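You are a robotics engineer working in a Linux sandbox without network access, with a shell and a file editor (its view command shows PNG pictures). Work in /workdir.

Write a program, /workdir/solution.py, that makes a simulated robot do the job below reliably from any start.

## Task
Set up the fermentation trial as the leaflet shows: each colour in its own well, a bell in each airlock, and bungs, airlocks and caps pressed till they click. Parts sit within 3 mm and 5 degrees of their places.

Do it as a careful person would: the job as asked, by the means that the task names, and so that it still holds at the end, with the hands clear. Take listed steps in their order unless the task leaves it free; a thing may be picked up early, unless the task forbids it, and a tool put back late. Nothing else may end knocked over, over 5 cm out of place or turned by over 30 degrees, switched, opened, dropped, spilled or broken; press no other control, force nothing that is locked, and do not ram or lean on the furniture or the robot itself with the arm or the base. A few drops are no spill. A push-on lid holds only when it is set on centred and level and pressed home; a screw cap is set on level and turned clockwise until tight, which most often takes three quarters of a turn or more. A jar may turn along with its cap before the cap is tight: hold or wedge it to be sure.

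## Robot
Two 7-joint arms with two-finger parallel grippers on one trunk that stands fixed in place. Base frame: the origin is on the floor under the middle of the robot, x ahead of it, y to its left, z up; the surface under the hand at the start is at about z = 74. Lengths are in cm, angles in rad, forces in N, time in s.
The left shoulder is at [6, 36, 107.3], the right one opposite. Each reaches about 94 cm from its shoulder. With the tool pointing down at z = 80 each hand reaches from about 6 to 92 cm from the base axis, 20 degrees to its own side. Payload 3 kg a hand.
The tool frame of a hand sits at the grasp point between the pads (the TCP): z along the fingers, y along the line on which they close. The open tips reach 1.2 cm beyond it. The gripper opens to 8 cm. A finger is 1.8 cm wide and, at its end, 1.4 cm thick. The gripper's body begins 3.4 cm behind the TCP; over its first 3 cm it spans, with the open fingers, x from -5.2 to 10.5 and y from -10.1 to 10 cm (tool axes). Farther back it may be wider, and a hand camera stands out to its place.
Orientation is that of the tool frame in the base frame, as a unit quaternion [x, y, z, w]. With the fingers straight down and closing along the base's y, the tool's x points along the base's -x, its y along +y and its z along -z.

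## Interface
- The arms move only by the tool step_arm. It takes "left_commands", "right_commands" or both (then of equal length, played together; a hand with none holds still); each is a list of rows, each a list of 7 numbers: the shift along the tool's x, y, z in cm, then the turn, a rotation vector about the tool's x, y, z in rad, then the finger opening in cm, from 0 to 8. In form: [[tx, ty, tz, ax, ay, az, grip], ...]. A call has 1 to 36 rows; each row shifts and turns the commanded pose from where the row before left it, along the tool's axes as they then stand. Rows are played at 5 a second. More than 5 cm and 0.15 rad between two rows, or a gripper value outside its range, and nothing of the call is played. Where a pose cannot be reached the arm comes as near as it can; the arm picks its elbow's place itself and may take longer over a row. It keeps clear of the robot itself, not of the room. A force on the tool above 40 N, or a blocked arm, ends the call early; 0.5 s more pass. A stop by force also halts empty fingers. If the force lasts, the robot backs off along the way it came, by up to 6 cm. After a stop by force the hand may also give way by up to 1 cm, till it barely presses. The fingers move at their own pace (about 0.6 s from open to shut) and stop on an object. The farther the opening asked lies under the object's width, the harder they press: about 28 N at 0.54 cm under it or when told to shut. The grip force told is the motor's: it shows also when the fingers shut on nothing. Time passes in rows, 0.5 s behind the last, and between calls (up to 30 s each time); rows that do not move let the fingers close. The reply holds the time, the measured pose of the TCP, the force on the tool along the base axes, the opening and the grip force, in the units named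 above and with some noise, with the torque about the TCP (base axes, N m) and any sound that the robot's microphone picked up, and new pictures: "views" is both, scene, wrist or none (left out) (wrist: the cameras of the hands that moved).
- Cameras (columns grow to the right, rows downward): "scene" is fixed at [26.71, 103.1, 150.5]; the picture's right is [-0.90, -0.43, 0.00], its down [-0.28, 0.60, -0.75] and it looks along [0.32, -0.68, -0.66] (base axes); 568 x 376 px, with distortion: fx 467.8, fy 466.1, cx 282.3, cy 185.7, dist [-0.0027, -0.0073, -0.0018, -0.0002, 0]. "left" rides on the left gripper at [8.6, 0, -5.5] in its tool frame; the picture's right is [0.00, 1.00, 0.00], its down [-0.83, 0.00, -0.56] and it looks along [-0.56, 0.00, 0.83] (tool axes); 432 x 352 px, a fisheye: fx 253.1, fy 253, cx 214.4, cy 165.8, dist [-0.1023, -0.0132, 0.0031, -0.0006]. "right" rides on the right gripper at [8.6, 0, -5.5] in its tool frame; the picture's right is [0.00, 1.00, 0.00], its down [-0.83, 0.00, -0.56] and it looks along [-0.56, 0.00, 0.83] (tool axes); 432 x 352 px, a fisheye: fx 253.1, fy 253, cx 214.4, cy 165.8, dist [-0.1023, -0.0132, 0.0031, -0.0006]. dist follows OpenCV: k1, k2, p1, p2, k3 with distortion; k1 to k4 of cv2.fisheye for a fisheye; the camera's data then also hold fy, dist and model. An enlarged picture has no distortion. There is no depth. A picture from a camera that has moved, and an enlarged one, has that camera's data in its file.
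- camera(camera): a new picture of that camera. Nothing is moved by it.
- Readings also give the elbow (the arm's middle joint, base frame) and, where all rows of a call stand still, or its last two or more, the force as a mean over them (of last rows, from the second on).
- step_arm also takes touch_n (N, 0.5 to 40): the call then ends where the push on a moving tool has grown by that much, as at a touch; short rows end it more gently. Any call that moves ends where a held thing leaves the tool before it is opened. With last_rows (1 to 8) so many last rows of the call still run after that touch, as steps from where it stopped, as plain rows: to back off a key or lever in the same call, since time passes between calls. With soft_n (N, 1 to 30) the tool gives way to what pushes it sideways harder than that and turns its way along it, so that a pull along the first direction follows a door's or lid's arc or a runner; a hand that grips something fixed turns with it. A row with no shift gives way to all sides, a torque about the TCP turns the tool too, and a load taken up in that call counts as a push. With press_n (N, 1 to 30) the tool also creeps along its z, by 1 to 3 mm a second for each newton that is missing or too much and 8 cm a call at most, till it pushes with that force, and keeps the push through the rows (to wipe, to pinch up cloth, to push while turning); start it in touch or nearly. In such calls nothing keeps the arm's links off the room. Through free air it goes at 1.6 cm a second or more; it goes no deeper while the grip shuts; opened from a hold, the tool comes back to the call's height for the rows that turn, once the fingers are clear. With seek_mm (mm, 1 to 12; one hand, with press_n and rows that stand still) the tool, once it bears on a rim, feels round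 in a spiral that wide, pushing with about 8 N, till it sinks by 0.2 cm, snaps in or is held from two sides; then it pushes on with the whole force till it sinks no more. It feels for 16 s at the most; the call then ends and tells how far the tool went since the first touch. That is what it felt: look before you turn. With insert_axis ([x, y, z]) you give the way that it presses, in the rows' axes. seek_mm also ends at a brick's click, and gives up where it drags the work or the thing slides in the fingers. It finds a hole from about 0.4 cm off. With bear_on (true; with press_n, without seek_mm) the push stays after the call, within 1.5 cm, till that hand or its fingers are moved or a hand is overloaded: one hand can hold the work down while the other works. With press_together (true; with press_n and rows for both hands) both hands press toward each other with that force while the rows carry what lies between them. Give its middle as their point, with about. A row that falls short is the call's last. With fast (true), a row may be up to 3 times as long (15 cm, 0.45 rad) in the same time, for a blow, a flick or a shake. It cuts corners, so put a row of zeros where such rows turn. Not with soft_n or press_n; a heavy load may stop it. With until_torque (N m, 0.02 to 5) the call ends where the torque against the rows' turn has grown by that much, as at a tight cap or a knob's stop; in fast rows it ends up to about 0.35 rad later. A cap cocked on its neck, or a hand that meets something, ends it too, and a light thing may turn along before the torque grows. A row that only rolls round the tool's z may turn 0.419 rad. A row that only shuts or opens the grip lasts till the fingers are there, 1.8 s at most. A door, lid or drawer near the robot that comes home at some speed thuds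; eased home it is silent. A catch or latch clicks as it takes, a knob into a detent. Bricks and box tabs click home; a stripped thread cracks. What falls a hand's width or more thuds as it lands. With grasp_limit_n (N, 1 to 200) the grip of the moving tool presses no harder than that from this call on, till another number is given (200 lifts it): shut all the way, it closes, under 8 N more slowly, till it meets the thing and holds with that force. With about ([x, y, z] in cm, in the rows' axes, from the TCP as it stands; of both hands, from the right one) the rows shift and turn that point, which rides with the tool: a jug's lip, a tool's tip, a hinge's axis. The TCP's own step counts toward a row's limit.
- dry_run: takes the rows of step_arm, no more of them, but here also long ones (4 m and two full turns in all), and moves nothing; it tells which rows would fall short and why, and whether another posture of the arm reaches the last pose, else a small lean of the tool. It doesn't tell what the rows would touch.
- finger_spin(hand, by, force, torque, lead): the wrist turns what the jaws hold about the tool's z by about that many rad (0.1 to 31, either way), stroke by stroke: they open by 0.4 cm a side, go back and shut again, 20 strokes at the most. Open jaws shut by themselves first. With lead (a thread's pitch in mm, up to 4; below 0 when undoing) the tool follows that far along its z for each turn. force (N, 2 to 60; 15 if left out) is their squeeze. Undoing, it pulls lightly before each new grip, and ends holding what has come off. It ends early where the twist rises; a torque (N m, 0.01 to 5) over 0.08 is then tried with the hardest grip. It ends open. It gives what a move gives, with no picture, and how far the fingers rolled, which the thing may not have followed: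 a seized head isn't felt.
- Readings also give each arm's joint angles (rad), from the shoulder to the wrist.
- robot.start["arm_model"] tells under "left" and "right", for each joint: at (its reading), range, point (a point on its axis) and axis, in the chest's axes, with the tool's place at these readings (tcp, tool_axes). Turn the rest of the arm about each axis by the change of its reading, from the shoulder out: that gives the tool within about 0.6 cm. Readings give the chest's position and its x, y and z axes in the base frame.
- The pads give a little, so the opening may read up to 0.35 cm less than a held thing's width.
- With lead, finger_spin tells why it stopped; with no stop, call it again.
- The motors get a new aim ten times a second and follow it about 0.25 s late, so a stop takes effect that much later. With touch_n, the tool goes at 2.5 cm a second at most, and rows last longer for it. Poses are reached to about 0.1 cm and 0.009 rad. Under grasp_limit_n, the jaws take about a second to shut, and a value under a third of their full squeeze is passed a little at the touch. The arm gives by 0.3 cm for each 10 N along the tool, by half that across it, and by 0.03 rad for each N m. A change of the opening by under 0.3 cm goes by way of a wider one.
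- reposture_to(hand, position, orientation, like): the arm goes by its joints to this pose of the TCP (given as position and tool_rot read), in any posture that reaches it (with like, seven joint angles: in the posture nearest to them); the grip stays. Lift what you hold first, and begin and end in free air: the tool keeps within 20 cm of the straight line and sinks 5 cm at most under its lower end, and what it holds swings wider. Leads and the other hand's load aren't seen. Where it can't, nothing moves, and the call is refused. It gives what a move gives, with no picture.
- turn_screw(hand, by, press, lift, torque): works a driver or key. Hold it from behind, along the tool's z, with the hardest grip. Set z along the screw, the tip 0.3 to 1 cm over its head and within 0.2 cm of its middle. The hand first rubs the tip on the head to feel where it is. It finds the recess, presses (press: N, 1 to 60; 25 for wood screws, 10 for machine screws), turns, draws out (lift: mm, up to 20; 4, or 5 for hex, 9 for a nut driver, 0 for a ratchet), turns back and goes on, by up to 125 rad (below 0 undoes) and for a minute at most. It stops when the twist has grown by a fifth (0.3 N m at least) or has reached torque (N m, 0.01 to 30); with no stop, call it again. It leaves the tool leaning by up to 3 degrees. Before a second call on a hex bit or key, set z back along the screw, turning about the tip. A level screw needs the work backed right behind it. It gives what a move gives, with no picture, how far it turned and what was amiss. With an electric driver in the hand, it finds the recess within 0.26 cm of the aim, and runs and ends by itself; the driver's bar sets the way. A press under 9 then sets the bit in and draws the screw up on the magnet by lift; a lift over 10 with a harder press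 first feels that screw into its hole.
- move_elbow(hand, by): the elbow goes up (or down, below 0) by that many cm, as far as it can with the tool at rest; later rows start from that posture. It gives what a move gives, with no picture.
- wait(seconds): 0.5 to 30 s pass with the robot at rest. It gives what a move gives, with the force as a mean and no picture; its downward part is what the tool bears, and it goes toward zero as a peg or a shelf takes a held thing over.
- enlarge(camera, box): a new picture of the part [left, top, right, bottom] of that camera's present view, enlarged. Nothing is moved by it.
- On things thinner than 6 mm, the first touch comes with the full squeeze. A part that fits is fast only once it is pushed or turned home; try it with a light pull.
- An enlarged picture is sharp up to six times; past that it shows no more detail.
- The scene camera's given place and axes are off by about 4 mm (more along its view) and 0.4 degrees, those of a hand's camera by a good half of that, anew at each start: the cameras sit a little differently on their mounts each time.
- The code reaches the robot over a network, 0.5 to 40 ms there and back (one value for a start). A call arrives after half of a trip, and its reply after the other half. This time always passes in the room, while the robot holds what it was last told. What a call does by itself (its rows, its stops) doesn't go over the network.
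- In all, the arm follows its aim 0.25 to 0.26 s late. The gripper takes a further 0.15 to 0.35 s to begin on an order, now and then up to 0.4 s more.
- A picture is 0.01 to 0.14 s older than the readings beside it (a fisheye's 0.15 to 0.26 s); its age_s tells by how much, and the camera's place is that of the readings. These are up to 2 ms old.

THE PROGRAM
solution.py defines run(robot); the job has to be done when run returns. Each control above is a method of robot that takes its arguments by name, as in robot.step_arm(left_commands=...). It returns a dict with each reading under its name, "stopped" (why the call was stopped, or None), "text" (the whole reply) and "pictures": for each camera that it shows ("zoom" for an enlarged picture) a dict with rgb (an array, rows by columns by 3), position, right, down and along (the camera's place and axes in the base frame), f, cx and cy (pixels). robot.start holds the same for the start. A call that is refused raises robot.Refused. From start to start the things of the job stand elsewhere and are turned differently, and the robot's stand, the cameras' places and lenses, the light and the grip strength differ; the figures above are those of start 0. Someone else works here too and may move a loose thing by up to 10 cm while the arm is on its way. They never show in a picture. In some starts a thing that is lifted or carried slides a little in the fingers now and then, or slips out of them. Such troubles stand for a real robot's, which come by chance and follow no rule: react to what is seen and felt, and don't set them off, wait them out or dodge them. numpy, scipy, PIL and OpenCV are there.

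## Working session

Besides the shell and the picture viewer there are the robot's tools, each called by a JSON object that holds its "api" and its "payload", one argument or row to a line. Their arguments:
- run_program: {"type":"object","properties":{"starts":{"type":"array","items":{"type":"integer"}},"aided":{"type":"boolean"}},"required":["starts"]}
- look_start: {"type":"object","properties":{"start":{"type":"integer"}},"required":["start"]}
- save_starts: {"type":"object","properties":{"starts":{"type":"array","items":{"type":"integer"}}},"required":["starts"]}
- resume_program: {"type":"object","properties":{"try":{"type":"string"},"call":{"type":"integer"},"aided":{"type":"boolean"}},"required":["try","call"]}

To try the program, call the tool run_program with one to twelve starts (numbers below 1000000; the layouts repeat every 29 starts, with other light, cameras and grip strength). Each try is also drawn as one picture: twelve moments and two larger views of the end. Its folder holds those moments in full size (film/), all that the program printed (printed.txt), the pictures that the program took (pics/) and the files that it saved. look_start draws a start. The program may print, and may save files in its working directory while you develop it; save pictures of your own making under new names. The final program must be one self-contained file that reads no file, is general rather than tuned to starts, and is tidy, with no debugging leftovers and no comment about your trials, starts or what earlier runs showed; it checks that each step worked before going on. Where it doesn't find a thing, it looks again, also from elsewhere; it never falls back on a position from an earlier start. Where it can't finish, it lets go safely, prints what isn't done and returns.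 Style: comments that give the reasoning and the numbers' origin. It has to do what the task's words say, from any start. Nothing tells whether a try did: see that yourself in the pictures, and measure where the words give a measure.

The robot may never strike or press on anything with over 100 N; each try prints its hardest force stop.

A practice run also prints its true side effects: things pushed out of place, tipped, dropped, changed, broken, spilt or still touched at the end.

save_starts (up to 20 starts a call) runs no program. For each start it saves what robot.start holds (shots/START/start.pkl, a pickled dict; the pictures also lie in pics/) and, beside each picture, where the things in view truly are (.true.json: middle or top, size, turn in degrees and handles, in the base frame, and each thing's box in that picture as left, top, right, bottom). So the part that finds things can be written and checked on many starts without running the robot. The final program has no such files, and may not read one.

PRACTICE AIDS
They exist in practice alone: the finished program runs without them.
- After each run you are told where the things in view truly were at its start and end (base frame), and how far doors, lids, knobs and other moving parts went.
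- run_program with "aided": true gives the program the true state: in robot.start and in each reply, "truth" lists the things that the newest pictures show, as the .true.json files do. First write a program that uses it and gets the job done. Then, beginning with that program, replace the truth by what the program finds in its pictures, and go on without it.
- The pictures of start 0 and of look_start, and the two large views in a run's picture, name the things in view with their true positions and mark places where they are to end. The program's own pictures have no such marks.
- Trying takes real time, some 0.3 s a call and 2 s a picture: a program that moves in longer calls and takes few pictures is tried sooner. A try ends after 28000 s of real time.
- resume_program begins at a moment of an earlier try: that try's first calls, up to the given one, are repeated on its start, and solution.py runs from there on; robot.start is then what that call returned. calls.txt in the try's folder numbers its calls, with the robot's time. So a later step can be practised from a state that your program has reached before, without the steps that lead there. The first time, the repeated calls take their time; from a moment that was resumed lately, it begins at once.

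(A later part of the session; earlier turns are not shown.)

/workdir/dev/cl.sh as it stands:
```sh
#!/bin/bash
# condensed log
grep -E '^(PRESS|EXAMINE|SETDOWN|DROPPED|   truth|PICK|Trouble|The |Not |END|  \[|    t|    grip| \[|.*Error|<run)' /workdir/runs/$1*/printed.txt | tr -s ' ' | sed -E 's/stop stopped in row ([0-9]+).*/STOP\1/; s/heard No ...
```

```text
truly, at the start (base frame, cm): bottle block middle [65.8, 14.3, 79.9], turned -92.0 degrees; neck plate middle [77.6, 8.8, 76.0], turned -94.0 degrees; red label bottle middle [69.4, 47.7, 79.9], turned -14.0 degrees; airlock bell middle [59.5, -21.3, 75.4], turned 77.0 degrees; green label bottle middle [49.1, 47.0, 79.9], turned 77.0 degrees; airlock bell middle [65.8, -27.7, 75.4], turned 173.0 degrees; blue label bottle middle [50.4, 11.9, 79.9], turned 82.0 degrees; airlock bell middle [63.1, -17.0, 75.4], turned -173.0 degrees; red bung middle [69.8, 39.9, 75.5], turned 119.0 degrees; red airlock middle [49.1, -21.5, 77.7], turned -7.0 degrees; red dust cap middle [44.0, -5.3, 74.7], turned -138.0 degrees; green bung middle [62.2, 36.5, 75.5], turned 40.0 degrees; green airlock middle [93.9, -17.3, 77.7], turned 130.0 degrees; green dust cap middle [57.5, -15.7, 74.7], turned -77.0 degrees; blue bung middle [80.9, 33.0, 75.5], turned 53.0 degrees; blue airlock middle [94.6, -29.9, 77.7], turned 178.0 degrees
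truly, at the end (base frame, cm): bottle block middle [65.8, 14.3, 79.9], turned -92.0 degrees; neck plate middle [65.8, 14.3, 84.2], turned -92.0 degrees; red label bottle middle [66.1, 22.8, 80.7], turned -82.0 degrees; airlock bell middle [66.2, 22.9, 91.0], turned 118.0 degrees; green label bottle middle [65.8, 14.4, 80.7], turned 44.0 degrees; airlock bell middle [65.8, 14.4, 91.0], turned -15.0 degrees; blue label bottle middle [65.5, 5.9, 80.7], turned 85.0 degrees; airlock bell middle [65.5, 5.9, 91.0], turned -148.0 degrees; red bung middle [66.1, 22.8, 86.6], turned 110.0 degrees; red airlock middle [66.1, 22.8, 89.6], turned 44.0 degrees; red dust cap middle [66.1, 22.8, 93.2], turned -129.0 degrees; green bung middle [65.8, 14.4, 86.6], turned 18.0 degrees; green airlock middle [65.8, 14.4, 89.6], turned 104.0 degrees; green dust cap middle [65.8, 14.4, 93.2], turned -44.0 degrees; blue bung middle [65.5, 5.9, 86.6], turned 28.0 degrees; blue airlock middle [65.5, 5.9, 89.6], turned 176.0 degrees
[-0.11  0.09 -0.04] F [0.3, 0.0, 0.4] open 5.83 heard None stop None
    grip 3.9
  [113] t957 measure_held red cap sup 1.00/50 d [-0.02  0.13 -0.04] r [-0.004 -0.006  0.   ] at [66.33 23.08 98.27]
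  [114] t957 measure_held red cap sup 0.98/50 d [-0.02  0.13 -0.04] r [-0.004 -0.006  0.   ] at [66.33 23.08 98.27]
  [115] t957 seat red airlock sup 0.90/153 d [ 0.02 -0.01 -0.02] r [-0.002 -0.001  0.   ] at [66.2  22.99 89.56]
    t961 left {'touch_n': 6} left [-0.05  0.1  -1.08] F [0.9, 0.5, 2.1] open 3.9 heard None stop stopped in row 10 (left hand): the force on the tool changed by as much as was asked; the commanded pose now l
    t963 left {'touch_n': 11} left [ 0.   -0.01 -2.18] F [-0.1, 0.3, 0.3] open 3.9 heard snap stop stopped in row 8 (left hand): the force on the tool changed by as much as was asked; the commanded pose now li
  [116] t967 inspect red cap sup 1.00/63 d [-0.03 -0.11  0.07] r [ 0.009 -0.003  0.   ] at [66.16 22.88 93.26]
The trial is set up.
                                                                                                                                                                                                                                                                                                                                                                                                                                                                                                                                                                                                                                                                                                                                                                                                                                                                                                                                                                                                                                                                                                                                                                                                                                                                                                                                                                                                                                                                                                                                                            
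END seated 16 cpu 153

start 185: the program ran to its end; ended at 968 s after 518 calls; force stops 0; side effects: none; picture: runs/042_start185/film.png
truly, at the start (base frame, cm): bottle block middle [66.8, 18.6, 79.9], turned -90.0 degrees; neck plate middle [77.7, 19.6, 76.0], turned -89.0 degrees; red label bottle middle [47.2, 60.7, 79.9], turned 122.0 degrees; airlock bell middle [55.7, -5.8, 75.4], turned 108.0 degrees; green label bottle middle [61.8, 58.1, 79.9], turned -75.0 degrees; airlock bell middle [61.0, -7.1, 75.4], turned 171.0 degrees; blue label bottle middle [51.5, 22.5, 79.9], turned 139.0 degrees; airlock bell middle [45.2, 11.7, 75.4], turned 64.0 degrees; red bung middle [58.5, 41.6, 75.5], turned 3.0 degrees; red airlock middle [68.7, -2.2, 77.7], turned -158.0 degrees; red dust cap middle [48.0, -21.1, 74.7], turned 74.0 degrees; green bung middle [76.3, 39.5, 75.5], turned 25.0 degrees; green airlock middle [62.7, -13.9, 77.7], turned 10.0 degrees; green dust cap middle [56.4, -0.1, 74.7], turned 10.0 degrees; blue bung middle [49.7, 38.1, 75.5], turned -109.0 degrees; blue airlock middle [89.6, -17.8, 77.7], turned 2.0 degrees
truly, at the end (base frame, cm): bottle block middle [66.8, 18.6, 79.9], turned -90.0 degrees; neck plate middle [66.7, 18.5, 84.2], turned -90.0 degrees; red label bottle middle [66.8, 27.0, 80.7], turned 32.0 degrees; airlock bell middle [66.8, 27.0, 91.0], turned 132.0 degrees; green label bottle middle [66.8, 18.6, 80.7], turned -122.0 degrees; airlock bell middle [67.0, 9.9, 91.0], turned -171.0 degrees; blue label bottle middle [66.9, 10.0, 80.7], turned 146.0 degrees; airlock bell middle [66.9, 18.6, 91.0], turned 72.0 degrees; red bung middle [66.8, 27.0, 86.6], turned -15.0 degrees; red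 airlock middle [66.8, 27.0, 89.6], turned -139.0 degrees; red dust cap middle [66.8, 27.0, 93.2], turned 123.0 degrees; green bung middle [66.8, 18.6, 86.6], turned 7.0 degrees; green airlock middle [66.8, 18.6, 89.6], turned 40.0 degrees; green dust cap middle [66.8, 18.6, 93.2], turned 35.0 degrees; blue bung middle [66.9, 10.0, 86.6], turned -133.0 degrees; blue airlock middle [66.9, 10.0, 89.6], turned 26.0 degrees
0.    0.08 -0.05] F [0.0, -0.1, -0.3] open 5.75 heard None stop None
    grip 3.97
  [116] t952 measure_held red cap sup 0.98/42 d [-0.03 -0.02 -0.04] r [-0.001 -0.003 -0.   ] at [66.74 27.07 97.9 ]
  [117] t952 measure_held red cap sup 0.98/42 d [-0.03 -0.02 -0.04] r [-0.001 -0.004 -0.   ] at [66.74 27.07 97.89]
  [118] t952 seat red airlock sup 0.88/152 d [ 0.02  0.08 -0.01] r [0.002 0.    0.   ] at [66.79 27.06 89.51]
    t956 left {'touch_n': 6} left [-0.1   0.06 -1.1 ] F [-0.1, 0.3, 2.1] open 3.97 heard None stop stopped in row 10 (left hand): the force on the tool changed by as much as was asked; the commanded pose now l
    t958 left {'touch_n': 11} left [ 0.06 -0.05 -2.2 ] F [0.0, 0.3, 0.4] open 3.97 heard snap stop stopped in row 8 (left hand): the force on the tool changed by as much as was asked; the commanded pose now li
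  [119] t963 inspect red cap sup 1.00/63 d [-0.02 -0.08  0.1 ] r [-0.009 -0.002 -0.   ] at [66.77 27.   93.23]
The trial is set up.
                                                                                                                                                                                                                                                                                                                                                                                                                                                                                                                                                                                                                                                                                                                                                                                                                                                                                                                                                                                                                                                                                                                                                                                                                                                                                                                                                                                                                                                                                                                                                            
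END seated 16 cpu 167

start 188: the program ran to its end; ended at 981 s after 519 calls; force stops 0; side effects: none; picture: runs/042_start188/film.png
truly, at the start (base frame, cm): bottle block middle [65.8, 10.9, 79.9], turned -98.0 degrees; neck plate middle [77.6, 11.1, 76.0], turned -88.0 degrees; red label bottle middle [62.6, 35.6, 79.9], turned -124.0 degrees; airlock bell middle [46.2, -17.6, 75.4], turned 170.0 degrees; green label bottle middle [75.9, 39.4, 79.9], turned -99.0 degrees; airlock bell middle [68.1, -15.8, 75.4], turned -52.0 degrees; blue label bottle middle [48.5, 33.9, 79.9], turned 83.0 degrees; airlock bell middle [53.0, -33.5, 75.4], turned -36.0 degrees; red bung middle [65.5, 47.3, 75.5], turned -32.0 degrees; red airlock middle [65.8, -22.6, 77.7], turned 10.0 degrees; red dust cap middle [45.5, -3.3, 74.7], turned -95.0 degrees; green bung middle [44.4, 9.1, 75.5], turned -63.0 degrees; green airlock middle [94.3, -19.0, 77.7], turned 41.0 degrees; green dust cap middle [54.7, -19.6, 74.7], turned 25.0 degrees; blue bung middle [49.5, 42.3, 75.5], turned -101.0 degrees; blue airlock middle [44.2, -34.0, 77.7], turned 106.0 degrees
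truly, at the end (base frame, cm): bottle block middle [65.8, 10.9, 79.9], turned -98.0 degrees; neck plate middle [65.9, 11.0, 84.2], turned -98.0 degrees; red label bottle middle [66.8, 19.4, 80.7], turned -138.0 degrees; airlock bell middle [65.9, 10.8, 91.0], turned -149.0 degrees; green label bottle middle [65.8, 10.9, 80.7], turned -131.0 degrees; airlock bell middle [66.9, 19.6, 91.0], turned -23.0 degrees; blue label bottle middle [64.7, 2.6, 80.7], turned 92.0 degrees; airlock bell middle [64.7, 2.5, 91.0], turned -8.0 degrees; red bung middle [66.8, 19.4, 86.6], turned -63.0 degrees; red airlock middle [66.8, 19.4, 89.6], turned -166.0 degrees; red dust cap middle [66.8, 19.4, 93.2], turned -61.0 degrees; green bung middle [65.8, 10.9, 86.6], turned -83.0 degrees; green airlock middle [65.8, 10.9, 89.6], turned -14.0 degrees; green dust cap middle [65.8, 10.9, 93.2], turned 114.0 degrees; blue bung middle [64.7, 2.6, 86.6], turned -136.0 degrees; blue airlock middle [64.7, 2.6, 89.6], turned 134.0 degrees
  0.02  0.01] F [0.1, 0.9, -0.8] open 5.82 heard None stop None
    grip 3.96
  [116] t963 measure_held blue cap sup 0.98/47 d [ 0.   -0.02  0.03] r [0.001 0.002 0.   ] at [65.96 -0.57 97.88]
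  [117] t963 measure_held blue cap sup 0.98/47 d [ 0.   -0.02  0.03] r [0.002 0.002 0.   ] at [65.96 -0.57 97.89]
  [118] t963 seat blue airlock sup 0.95/147 d [-0.08  0.3  -0.02] r [-0.002 -0.    -0.   ] at [64.65  2.53 89.53]
    t968 right {'touch_n': 6} left [-0.07 -0.07 -1.07] F [-0.2, -0.8, 1.1] open 3.96 heard None stop stopped in row 10 (right hand): the force on the tool changed by as much as was asked; the commanded pose now 
    t970 right {'touch_n': 11} left [-0.01  0.03 -2.18] F [-0.1, 0.5, 0.4] open 3.96 heard snap stop stopped in row 8 (right hand): the force on the tool changed by as much as was asked; the commanded pose now l
  [119] t974 inspect blue cap sup 1.00/63 d [ 0.08 -0.05  0.06] r [ 0.003  0.002 -0.   ] at [64.74  2.48 93.22]
The trial is set up.
                                                                                                                                                                                                                                                                                                                                                                                                                                                                                                                                                                                                                                                                                                                                                                                                                                                                                                                                                                                                                                                                                                                                                                                                                                                                                                                                                                                                                                                                                                                                                            
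END seated 16 cpu 141

start 190: the program ran to its end; ended at 1003 s after 532 calls; force stops 0; side effects: none; picture: runs/042_start190/film.png
truly, at the start (base frame, cm): bottle block middle [71.2, 10.8, 79.9], turned -94.0 degrees; neck plate middle [82.4, 5.8, 76.0], turned -87.0 degrees; red label bottle middle [69.8, 46.9, 79.9], turned 77.0 degrees; airlock bell middle [74.3, -37.0, 75.4], turned -168.0 degrees; green label bottle middle [67.0, 36.5, 79.9], turned 151.0 degrees; airlock bell middle [49.3, 2.7, 75.4], turned -130.0 degrees; blue label bottle middle [56.5, 13.6, 79.9], turned -93.0 degrees; airlock bell middle [54.6, -17.9, 75.4], turned -23.0 degrees; red bung middle [71.1, 60.6, 75.5], turned -79.0 degrees; red airlock middle [57.4, -7.4, 77.7], turned -173.0 degrees; red dust cap middle [65.3, -39.8, 74.7], turned 6.0 degrees; green bung middle [76.1, 34.1, 75.5], turned -82.0 degrees; green airlock middle [66.6, -26.9, 77.7], turned 61.0 degrees; green dust cap middle [67.4, -18.7, 74.7], turned -18.0 degrees; blue bung middle [84.8, 37.8, 75.5], turned 172.0 degrees; blue airlock middle [61.5, 2.4, 77.7], turned 101.0 degrees
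truly, at the end (base frame, cm): bottle block middle [71.2, 10.8, 79.9], turned -94.0 degrees; neck plate middle [71.3, 10.7, 84.2], turned -94.0 degrees; red label bottle middle [71.8, 19.1, 80.7], turned 7.0 degrees; airlock bell middle [71.9, 19.1, 91.0], turned 123.0 degrees; green label bottle middle [71.3, 10.8, 80.7], turned 123.0 degrees; airlock bell middle [70.8, 2.3, 91.0], turned -122.0 degrees; blue label bottle middle [70.8, 2.3, 80.7], turned -79.0 degrees; airlock bell middle [71.4, 10.9, 91.0], turned 4.0 degrees; red bung middle [71.8, 19.1, 86.6], turned -125.0 degrees; red airlock middle [71.8, 19.1, 89.6], turned -147.0 degrees; red dust cap middle [71.8, 19.1, 93.2], turned -178.0 degrees; green bung middle [71.3, 10.8, 86.6], turned -98.0 degrees; green airlock middle [71.3, 10.8, 89.6], turned -153.0 degrees; green dust cap middle [71.3, 10.8, 93.2], turned 68.0 degrees; blue bung middle [70.8, 2.3, 86.6], turned -168.0 degrees; blue airlock middle [70.8, 2.3, 89.6], turned 157.0 degrees
.02 -0.02 -0.02] F [0.6, -0.5, 0.3] open 5.81 heard None stop None
    grip 3.94
  [117] t985 measure_held red cap sup 1.00/52 d [-0.11  0.09 -0.01] r [-0.002 -0.005 -0.001] at [72.01 13.89 98.12]
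  [118] t985 measure_held red cap sup 1.00/52 d [-0.11  0.09 -0.01] r [-0.001 -0.008 -0.001] at [72.01 13.89 98.12]
  [119] t985 seat red airlock sup 0.87/151 d [ 0.03 -0.02 -0.01] r [-0.     0.001  0.   ] at [71.86 19.   89.58]
    t990 right {'touch_n': 6} left [ 0.04 -0.01 -1.03] F [0.2, 0.4, 0.5] open 3.94 heard None stop stopped in row 10 (right hand): the force on the tool changed by as much as was asked; the commanded pose now 
    t992 right {'touch_n': 11} left [ 0.   -0.05 -2.18] F [-0.5, 0.0, 1.0] open 3.94 heard snap stop stopped in row 10 (right hand): the force on the tool changed by as much as was asked; the commanded pose now 
  [120] t996 inspect red cap sup 0.94/63 d [-0.03  0.04 -0.  ] r [0.004 0.009 0.   ] at [71.82 19.04 93.2 ]
The trial is set up.
                                                                                                                                                                                                                                                                                                                                                                                                                                                                                                                                                                                                                                                                                                                                                                                                                                                                                                                                                                                                                                                                                                                                                                                                                                                                                                                                                                                                                                                                                                                                                            
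END seated 16 cpu 154

start 191: the program ran to its end; ended at 1115 s after 569 calls; force stops 0; side effects: none; picture: runs/042_start191/film.png
truly, at the start (base frame, cm): bottle block middle [78.1, 5.8, 79.9], turned -90.0 degrees; neck plate middle [89.2, 12.1, 76.0], turned -89.0 degrees; red label bottle middle [59.1, 45.1, 79.9], turned -73.0 degrees; airlock bell middle [65.4, -7.2, 75.4], turned -134.0 degrees; green label bottle middle [82.4, 45.6, 79.9], turned -5.0 degrees; airlock bell middle [85.7, -35.4, 75.4], turned -172.0 degrees; blue label bottle middle [59.8, 25.5, 79.9], turned -8.0 degrees; airlock bell middle [81.2, -35.7, 75.4], turned -4.0 degrees; red bung middle [68.8, 15.4, 75.5], turned 148.0 degrees; red airlock middle [52.5, 8.9, 77.7], turned 20.0 degrees; red dust cap middle [44.5, -10.6, 74.7], turned 178.0 degrees; green bung middle [74.0, 39.1, 75.5], turned -81.0 degrees; green airlock middle [72.0, -14.4, 77.7], turned -118.0 degrees; green dust cap middle [58.7, -10.6, 74.7], turned -23.0 degrees; blue bung middle [82.0, 26.7, 75.5], turned -94.0 degrees; blue airlock middle [74.1, -29.5, 77.7], turned -109.0 degrees
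truly, at the end (base frame, cm): bottle block middle [78.1, 5.8, 79.9], turned -90.0 degrees; neck plate middle [78.1, 5.8, 84.2], turned 90.0 degrees; red label bottle middle [78.2, 14.3, 80.7], turned -139.0 degrees; airlock bell middle [78.0, -2.5, 91.0], turned -139.0 degrees; green label bottle middle [78.1, 5.8, 80.7], turned -60.0 degrees; airlock bell middle [78.2, 14.3, 91.0], turned 159.0 degrees; blue label bottle middle [78.0, -2.7, 80.7], turned 3.0 degrees; airlock bell middle [78.1, 5.9, 91.0], turned -70.0 degrees; red bung middle [78.2, 14.3, 86.6], turned 111.0 degrees; red airlock middle [78.2, 14.3, 89.6], turned 21.0 degrees; red dust cap middle [78.2, 14.3, 93.2], turned -157.0 degrees; green bung middle [78.1, 5.8, 86.6], turned -164.0 degrees; green airlock middle [78.1, 5.8, 89.6], turned -148.0 degrees; green dust cap middle [78.1, 5.8, 93.2], turned -137.0 degrees; blue bung middle [78.0, -2.7, 86.6], turned -50.0 degrees; blue airlock middle [78.0, -2.7, 89.6], turned 10.0 degrees
-0.06] F [-0.2, -0.5, 0.2] open 5.79 heard None stop None
    grip 3.93
  [133] t1100 measure_held red cap sup 1.00/41 d [ 0.05 -0.01  0.01] r [ 0.    -0.003  0.   ] at [78.   14.3  98.01]
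  [134] t1100 measure_held red cap sup 1.00/41 d [ 0.05 -0.01  0.01] r [ 0.    -0.003  0.   ] at [78.   14.3  98.01]
  [135] t1100 seat red airlock sup 0.89/147 d [-0.01 -0.15 -0.04] r [-0.002 -0.     0.   ] at [78.2  14.22 89.53]
    t1104 left {'touch_n': 6} left [-0.07 -0.03 -1.08] F [-0.5, -0.6, 0.1] open 3.93 heard None stop stopped in row 10 (left hand): the force on the tool changed by as much as was asked; the commanded pose now l
    t1106 left {'touch_n': 11} left [ 0.01 -0.01 -2.18] F [0.2, -1.7, 1.1] open 3.93 heard snap stop stopped in row 8 (left hand): the force on the tool changed by as much as was asked; the commanded pose now li
  [136] t1110 inspect red cap sup 1.00/63 d [ 0.01 -0.05  0.07] r [-0.001  0.002  0.   ] at [78.2  14.18 93.22]
The trial is set up.
                                                                                                                                                                                                                                                                                                                                                                                                                                                                                                                                                                                                                                                                                                                                                                                                                                                                                                                                                                                                                                                                                                                                                                                                                                                                                                                                                                                                                                                                                                                                                            
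END seated 16 cpu 169

start 192: the program ran to its end; ended at 858 s after 464 calls; force stops 0; side effects: none; picture: runs/042_start192/film.png
truly, at the start (base frame, cm): bottle block middle [64.2, 9.3, 79.9], turned -90.0 degrees; neck plate middle [77.2, 10.5, 76.0], turned -84.0 degrees; red label bottle middle [45.6, 11.8, 79.9], turned -61.0 degrees; airlock bell middle [90.6, -33.9, 75.4], turned 101.0 degrees; green label bottle middle [66.7, 52.1, 79.9], turned 76.0 degrees; airlock bell middle [68.4, -15.7, 75.4], turned -121.0 degrees; blue label bottle middle [70.9, 37.6, 79.9], turned 62.0 degrees; airlock bell middle [52.6, -4.0, 75.4], turned 121.0 degrees; red bung middle [50.0, 24.9, 75.5], turned 86.0 degrees; red airlock middle [56.6, -10.6, 77.7], turned 94.0 degrees; red dust cap middle [45.7, 2.5, 74.7], turned -7.0 degrees; green bung middle [51.7, 35.3, 75.5], turned -47.0 degrees; green airlock middle [41.8, -21.0, 77.7], turned 70.0 degrees; green dust cap middle [90.4, -12.3, 74.7], turned 75.0 degrees; blue bung middle [58.8, 48.9, 75.5], turned 108.0 degrees; blue airlock middle [58.4, -34.1, 77.7], turned -78.0 degrees
truly, at the end (base frame, cm): bottle block middle [64.2, 9.3, 79.9], turned -90.0 degrees; neck plate middle [64.2, 9.3, 84.2], turned -90.0 degrees; red label bottle middle [64.2, 17.8, 80.7], turned -67.0 degrees; airlock bell middle [64.2, 17.7, 91.0], turned 137.0 degrees; green label bottle middle [64.1, 9.3, 80.7], turned 28.0 degrees; airlock bell middle [64.3, 0.7, 91.0], turned -107.0 degrees; blue label bottle middle [64.3, 0.8, 80.7], turned -40.0 degrees; airlock bell middle [64.2, 9.1, 91.0], turned 115.0 degrees; red bung middle [64.2, 17.7, 86.6], turned 87.0 degrees; red airlock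 middle [64.2, 17.7, 89.6], turned 124.0 degrees; red dust cap middle [64.2, 17.7, 93.2], turned 0.0 degrees; green bung middle [64.1, 9.3, 86.6], turned -72.0 degrees; green airlock middle [64.1, 9.3, 89.6], turned 113.0 degrees; green dust cap middle [64.1, 9.3, 93.2], turned 51.0 degrees; blue bung middle [64.3, 0.8, 86.6], turned 60.0 degrees; blue airlock middle [64.3, 0.8, 89.6], turned -48.0 degrees
.24  0.09] F [-0.1, 0.1, 1.3] open 5.82 heard None stop None
    grip 4.0
  [110] t840 measure_held green cap sup 1.00/54 d [-0.02  0.05  0.07] r [-0.001 -0.026 -0.001] at [61.02  5.28 97.74]
  [111] t840 measure_held green cap sup 1.00/54 d [-0.01  0.05  0.07] r [-0.002 -0.034 -0.002] at [61.03  5.28 97.75]
  [112] t840 seat green airlock sup 0.86/149 d [-0.02 -0.09 -0.02] r [0.002 0.001 0.   ] at [64.1   9.25 89.53]
    t845 right {'touch_n': 6} left [-0.02 -0.07 -1.05] F [-0.6, 0.4, 2.6] open 4.0 heard None stop stopped in row 10 (right hand): the force on the tool changed by as much as was asked; the commanded pose now 
    t848 right {'touch_n': 11} left [-0.01  0.05 -2.18] F [0.3, -0.2, 1.0] open 4.0 heard snap stop stopped in row 10 (right hand): the force on the tool changed by as much as was asked; the commanded pose now 
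  [113] t851 inspect green cap sup 1.00/63 d [-0.02 -0.02  0.1 ] r [ 0.002 -0.003 -0.   ] at [64.08  9.23 93.26]
The trial is set up.
                                                                                                                                                                                                                                                                                                                                                                                                                                                                                                                                                                                                                                                                                                                                                                                                                                                                                                                                                                                                                                                                                                                                                                                                                                                                                                                                                                                                                                                                                                                                                            
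END seated 16 cpu 136

start 193: the program ran to its end; ended at 1362 s after 673 calls; force stops 0; side effects: none; picture: runs/042_start193/film.png
truly, at the start (base frame, cm): bottle block middle [73.0, 6.8, 79.9], turned -86.0 degrees; neck plate middle [85.2, 12.5, 76.0], turned -90.0 degrees; red label bottle middle [58.5, 41.4, 79.9], turned -75.0 degrees; airlock bell middle [61.4, 7.7, 75.4], turned -40.0 degrees; green label bottle middle [53.1, 50.5, 79.9], turned 6.0 degrees; airlock bell middle [68.0, -20.2, 75.4], turned 147.0 degrees; blue label bottle middle [81.4, 46.1, 79.9], turned -62.0 degrees; airlock bell middle [68.5, -24.9, 75.4], turned -177.0 degrees; red bung middle [80.9, 32.0, 75.5], turned 155.0 degrees; red airlock middle [55.2, -28.3, 77.7], turned -58.0 degrees; red dust cap middle [76.3, -36.2, 74.7], turned 17.0 degrees; green bung middle [70.7, 28.8, 75.5], turned -6.0 degrees; green airlock middle [59.9, -13.0, 77.7], turned -83.0 degrees; green dust cap middle [52.3, -7.8, 74.7], turned 141.0 degrees; blue bung middle [56.3, 18.1, 75.5], turned -60.0 degrees; blue airlock middle [54.7, 11.7, 77.7], turned -157.0 degrees
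truly, at the end (base frame, cm): bottle block middle [73.0, 6.8, 79.9], turned -86.0 degrees; neck plate middle [73.0, 6.8, 84.2], turned -86.0 degrees; red label bottle middle [72.4, 15.4, 80.7], turned -96.0 degrees; airlock bell middle [73.1, 6.9, 91.0], turned -45.0 degrees; green label bottle middle [73.0, 6.9, 80.7], turned -39.0 degrees; airlock bell middle [73.7, -1.7, 91.0], turned -179.0 degrees; blue label bottle middle [73.7, -1.7, 80.7], turned -95.0 degrees; airlock bell middle [72.3, 15.3, 91.0], turned -88.0 degrees; red bung middle [72.4, 15.4, 86.6], turned 136.0 degrees; red airlock middle [72.4, 15.4, 89.6], turned 48.0 degrees; red dust cap middle [72.4, 15.4, 93.2], turned -21.0 degrees; green bung middle [73.0, 6.9, 86.6], turned -21.0 degrees; green airlock middle [73.0, 6.9, 89.6], turned -67.0 degrees; green dust cap middle [73.0, 6.9, 93.2], turned 163.0 degrees; blue bung middle [73.7, -1.7, 86.6], turned -68.0 degrees; blue airlock middle [73.7, -1.7, 89.6], turned -160.0 degrees
.27 -0.13] F [0.5, -0.3, 0.6] open 5.81 heard None stop None
    grip 4.0
  [150] t1344 measure_held red cap sup 1.00/55 d [-0.03  0.08  0.03] r [0.001 0.002 0.   ] at [70.2  13.28 97.91]
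  [151] t1344 measure_held red cap sup 1.00/55 d [-0.03  0.07  0.03] r [-0.     0.002  0.   ] at [70.2  13.28 97.91]
  [152] t1344 seat red airlock sup 0.86/135 d [ 0.01 -0.02 -0.  ] r [-0.001  0.001  0.   ] at [72.42 15.29 89.54]
    t1348 right {'touch_n': 6} left [-0.09 -0.04 -1.02] F [-1.0, -0.8, 0.4] open 4.0 heard None stop stopped in row 10 (right hand): the force on the tool changed by as much as was asked; the commanded pose now 
    t1351 right {'touch_n': 11} left [-0.01  0.03 -2.2 ] F [-0.6, -0.2, 0.3] open 4.0 heard snap stop stopped in row 12 (right hand): the force on the tool changed by as much as was asked; the commanded pose now 
  [153] t1355 inspect red cap sup 0.97/63 d [-0.06 -0.04 -0.01] r [ 0.006  0.002 -0.   ] at [72.34 15.24 93.16]
The trial is set up.
                                                                                                                                                                                                                                                                                                                                                                                                                                                                                                                                                                                                                                                                                                                                                                                                                                                                                                                                                                                                                                                                                                                                                                                                                                                                                                                                                                                                                                                                                                                                                            
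END seated 16 cpu 195
```

```bash
cd /workdir/dev; for r in 174 176 179 180 183 184 185 188 190 191 192 193; do echo "== $r"; ./cl.sh 042_start$r 130 | grep -E "Trouble|PRESS.*refit|PRESS.*(bung|cap)|EXAMINE|press_n|pop|thud|SHORT|Not |slipped"; done; echo; ./cl.sh 042_start191 150 | grep -B5 -A5 "PRESS.*airlock"; grep -h SHORT ../runs/042*/printed.txt | cut -c1-60
```

```text
== 174
Trouble t807 Changed the fingers shut to 0.0 cm on the blue cap
== 176
 t275 left {'press_n': 8, 'seek_mm': 4} left [0.01 0.06 1.9 ] F [-1.5, -0.7, 7.9] open 3.08  
== 179
 t837 left {'press_n': 8, 'seek_mm': 4} left [0.01 0.06 0.64] F [-0.5, -0.1, 1.6] open 3.99  STOP3
== 180
PRESS t494 press_from_above ('bung', 1) {}
== 183
EXAMINE t200 [11] red airlock [ 84.4 -35.1 75.7] [1. 0. 0.] score 0.59 -> [ 84.79 -35.03 75.58] [ 1. 0.03 -0.01]
 t469 left {'press_n': 8, 'seek_mm': 4} left [0.16 0.01 1.77] F [-1.3, 1.0, 2.2] open 5.42  STOP3
== 184
 t198 right {} left [ 0.1 -0.11 0.01] F [-0.3, 0.8, 0.2] open 0.0 heard thud STOP22
Trouble t198 Trouble the right arm stopped short
The plate has slipped out of the fingers.
PRESS t580 press_from_above ('airlock', 2) {'thud': 1, 'snap': 3}
PRESS t633 press_from_above ('airlock', 0) {'thud': 1, 'snap': 4}
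PRESS t700 press_from_above ('airlock', 1) {'thud': 1, 'snap': 5}
== 185
 t622 left {} left [-0.06 -0.06 0. ] F [0.1, 0.2, 0.9] open 4.71 heard pop 
PRESS t625 refit ('bung', 2) {'snap': 6, 'pop': 1}
Trouble t676 Changed something unknown lies near [51. 11.]
== 188
Trouble t862 Changed something unknown lies near [73. -7.]
== 190
 t380 left {'press_n': 8, 'seek_mm': 4} left [ 0.01 -0.09 1.74] F [-0.2, -0.6, 0.1] open 5.41  STOP3
 t485 left {} left [ 0.36 -21.91 3.58] F [-0.5, -0.2, -0.5] open 0.0 heard thud STOP10
Trouble t485 Trouble the left arm stopped short
The red bung has slipped out of the fingers.
PRESS t650 press_from_above ('airlock', 1) {'snap': 3, 'thud': 1}
PRESS t707 press_from_above ('airlock', 0) {'snap': 4, 'thud': 1}
== 191
PRESS t481 press_from_above ('bung', 2) {'snap': 2}
Trouble t583 Changed the blue airlock did not come up with the hand
The blue airlock has slipped out of the fingers.
EXAMINE t683 [81] blue airlock [ 76.4 -34.8 75.7] [ 0.37 -0.93 0. ] score 0.72 -> [ 76.26 -34.92 75.65] [ 0.37 -0.93 0.01]
== 192
== 193
EXAMINE t260 [27] green bottle [53.1 50.4 79.9] [0. 0. 1.] score 0.66 -> [53. 50.52 79.89] [0. 0. 1.]
EXAMINE t358 [45] blue bottle [81.3 46.2 79.9] [0. 0. 1.] score 0.70 -> [81.33 46.19 79.87] [-0. 0. 1.]
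 t443 left {'press_n': 8, 'seek_mm': 4} left [0.27 0.15 1.92] F [3.7, -3.3, 5.3] open 3.06  
 t954 right {'press_n': 8, 'seek_mm': 4} left [-0.07 0.02 0.02] F [0.3, 0.2, 7.3] open 3.93 heard pop 
Trouble t954 Trouble the cap of the blue well did not go in
PRESS t970 refit ('bung', 0) {'snap': 8, 'pop': 1}
PRESS t1000 refit ('bung', 1) {'snap': 8, 'pop': 1}
PRESS t1035 refit ('bung', 2) {'snap': 8, 'pop': 1}
PRESS t1055 refit ('airlock', 0) {'snap': 8, 'pop': 1}
PRESS t1086 refit ('airlock', 1) {'snap': 8, 'pop': 1}
PRESS t1115 refit ('airlock', 2) {'snap': 8, 'pop': 1}
 t1142 left {'touch_n': 9} left [ 0. -0.01 -2.09] F [0.7, 0.4, 0.0] open 3.16 heard pop STOP7
PRESS t1145 refit ('cap', 0) {'snap': 8, 'pop': 2}
PRESS t1175 refit ('cap', 1) {'snap': 8, 'pop': 2}
PRESS t1206 refit ('bung', 0) {'snap': 8, 'pop': 2}
PRESS t1230 refit ('bung', 1) {'snap': 8, 'pop': 2}
PRESS t1262 refit ('bung', 2) {'snap': 8, 'pop': 2}
PRESS t1280 refit ('bung', 0) {'snap': 9, 'pop': 2}

 [61] t526 measure_held green airlock sup 0.88/154 d [ 0.02 0.07 -0.17] r [-0.01 0.007 0.004] at [77.99 5.32 95.61]
 [62] t526 measure_held green airlock sup 0.88/154 d [ 0.02 0.07 -0.17] r [-0.01 0.007 0.004] at [77.99 5.32 95.61]
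 [63] t526 seat green bung sup 1.00/54 d [0.08 0.27 0.04] r [ 0. -0. -0.] at [78.1 5.83 86.52]
 t532 right {'touch_n': 4} left [ 0. -0.06 -0.05] F [0.1, 0.3, -0.4] open 3.26  
 [64] t536 inspect green airlock sup 0.87/155 d [0.07 0.12 0.06] r [ 0.006 -0.012 -0. ] at [78.18 5.94 89.63]
PRESS t536 press_from_above ('airlock', 1) {'snap': 3}
 t554 left {'touch_n': 2} left [-0.04 0.19 -0.76] F [0.0, 0.3, 0.1] open 1.26 heard snap STOP18
 [65] t558 inspect green airlock sup 0.89/155 d [ 0.03 -0.18 -0.12] r [-0.009 -0.006 0. ] at [78.14 5.64 89.46]
PICK t558 blue airlock at [ 74. -29.7 77.7] right cost 1.3 tilt -10 off [0. 0.] final True roll -0.3
 [67] t574 pick blue airlock sup 0.97/157 d [ 0.21 0.21 -0.09] r [ 0.001 -0.005 0. ] at [ 74.19 -29.45 77.59]
 t578 right {'touch_n': 4.5} left [-0.09 0.08 -0.11] F [-0.2, -0.4, -0.4] open 4.97  
--
 [84] t717 measure_held red airlock sup 0.91/130 d [-0.04 -0.04 0.01] r [-0.004 -0.004 -0. ] at [78.23 14.26 95.8 ]
 [85] t717 measure_held red airlock sup 0.90/130 d [-0.04 -0.04 0.01] r [-0.004 -0.004 -0. ] at [78.23 14.26 95.8 ]
 [86] t717 seat red bung sup 1.00/54 d [ 0.05 -0.07 0.04] r [-0. 0. -0.] at [78.23 14.17 86.53]
 t721 left {'touch_n': 4} left [-0.01 0.01 0.17] F [0.6, 0.0, -1.0] open 3.18  
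 [87] t725 inspect red airlock sup 0.90/153 d [-0.01 -0.03 -0.01] r [-0.011 -0.003 -0. ] at [78.22 14.14 89.58]
PRESS t725 press_from_above ('airlock', 2) {'snap': 4}
 t734 left {'touch_n': 2} left [-0.07 -0.02 -0.73] F [0.8, 0.0, -1.3] open 1.27 heard snap STOP17
 [88] t738 inspect red airlock sup 0.90/155 d [ 0.02 -0.02 -0.08] r [-0.01 -0.006 -0. ] at [78.25 14.15 89.5 ]
PICK t738 yellow bell at [ 81.4 -35.5 75.4] right cost 0.4 tilt -0 off [0. 0.] final True roll -0.3
 [90] t764 pick yellow bell sup 1.00/51 d [-0.13 -0.04 -0.02] r [ 0. -0.001 0. ] at [ 81.23 -35.59 75.43]
 t767 right {'touch_n': 4.5} left [-0.03 0.01 -0.03] F [0.2, -0.1, 0.6] open 3.99  
--
 [96] t817 measure_held blue airlock sup 0.97/101 d [-0.07 0.03 0.12] r [ 0.002 0.025 -0.003] at [77.2 -5.32 95.63]
 [97] t817 measure_held blue airlock sup 0.97/101 d [-0.07 0.03 0.12] r [ 0.002 0.027 -0.003] at [77.2 -5.32 95.63]
 [98] t817 seat blue bung sup 1.00/54 d [-0.28 0.13 0. ] r [ 0. -0. -0.] at [77.99 -2.57 86.51]
 t821 right {'touch_n': 4} left [-0.01 -0.05 0.04] F [0.6, -0.5, 0.3] open 3.21  
 [99] t825 inspect blue airlock sup 0.82/157 d [0.07 0.14 0.03] r [ 0.008 0.007 -0. ] at [78.06 -2.43 89.59]
PRESS t825 press_from_above ('airlock', 0) {'snap': 5}
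 t841 right {'touch_n': 2} left [-0.13 0. -0.73] F [0.0, 0.4, 0.6] open 1.16 heard snap STOP18
 [100] t845 inspect blue airlock sup 0.87/153 d [ 0.02 -0.06 -0.06] r [-0.001 0.011 -0. ] at [78.02 -2.63 89.5 ]
PICK t845 yellow bell at [50. 4. 75.4] left cost 0.6 tilt 10 off [0. 0.] final True roll -0.4
 [102] t874 pick yellow bell sup 1.00/51 d [ 0.01 -0.14 -0. ] r [-0.001 0.001 0. ] at [50.01 3.86 75.45]
 t878 left {'touch_n': 4.5} left [-0.06 -0.03 0.12] F [-0.3, 0.3, -0.3] open 3.99  
    SHORT right aim [ 40. -54. 112.] pred Posture(strain=arr
```

```bash
cd /workdir/dev; ls; ls ..; wc -l src/*; cat cl.sh
```

```text
base.py
build.py
cal.npy
cl.sh
dims.py
e.py
ed.py
lib.py
lint.py
lo.py
lv.py
m1.py
m2.py
m3.py
m4.py
meas.py
rf.py
show.py
solution_035.py
src
sv.py
t1.py
t10.py
t11.py
t12.py
t13.py
t14.py
t15.py
t16.py
t2.py
t3.py
t4.py
t5.py
t6.py
t7.py
t8.py
t9.py
tile.py
top.py
truth.py
x_drop.py
x_exp.py
x_flip.py
x_h.py
x_kin.py
x_log.py
x_p2.py
x_pop.py
x_q.py
x_rec.py
x_refit.py
x_rep.py
__pycache__
dev
pics
runs
shots
solution.py
start0
v2.py
view.py
   222 src/00_model.py
   113 src/10_vision.py
   246 src/20_find.py
   245 src/30_measure.py
   327 src/40_arm.py
   187 src/50_plan.py
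   179 src/55_scene.py
   550 src/60_job.py
  2069 total
#!/bin/bash
# condensed log
grep -E '^(PRESS|EXAMINE|SETDOWN|DROPPED|   truth|PICK|Trouble|The |Not |END|  \[|    t|    grip| \[|.*Error|<run)' /workdir/runs/$1*/printed.txt | tr -s ' ' | sed -E 's/stop stopped in row ([0-9]+).*/STOP\1/; s/heard None//; s/stop None//' | cut -c1-${2:-170}
```

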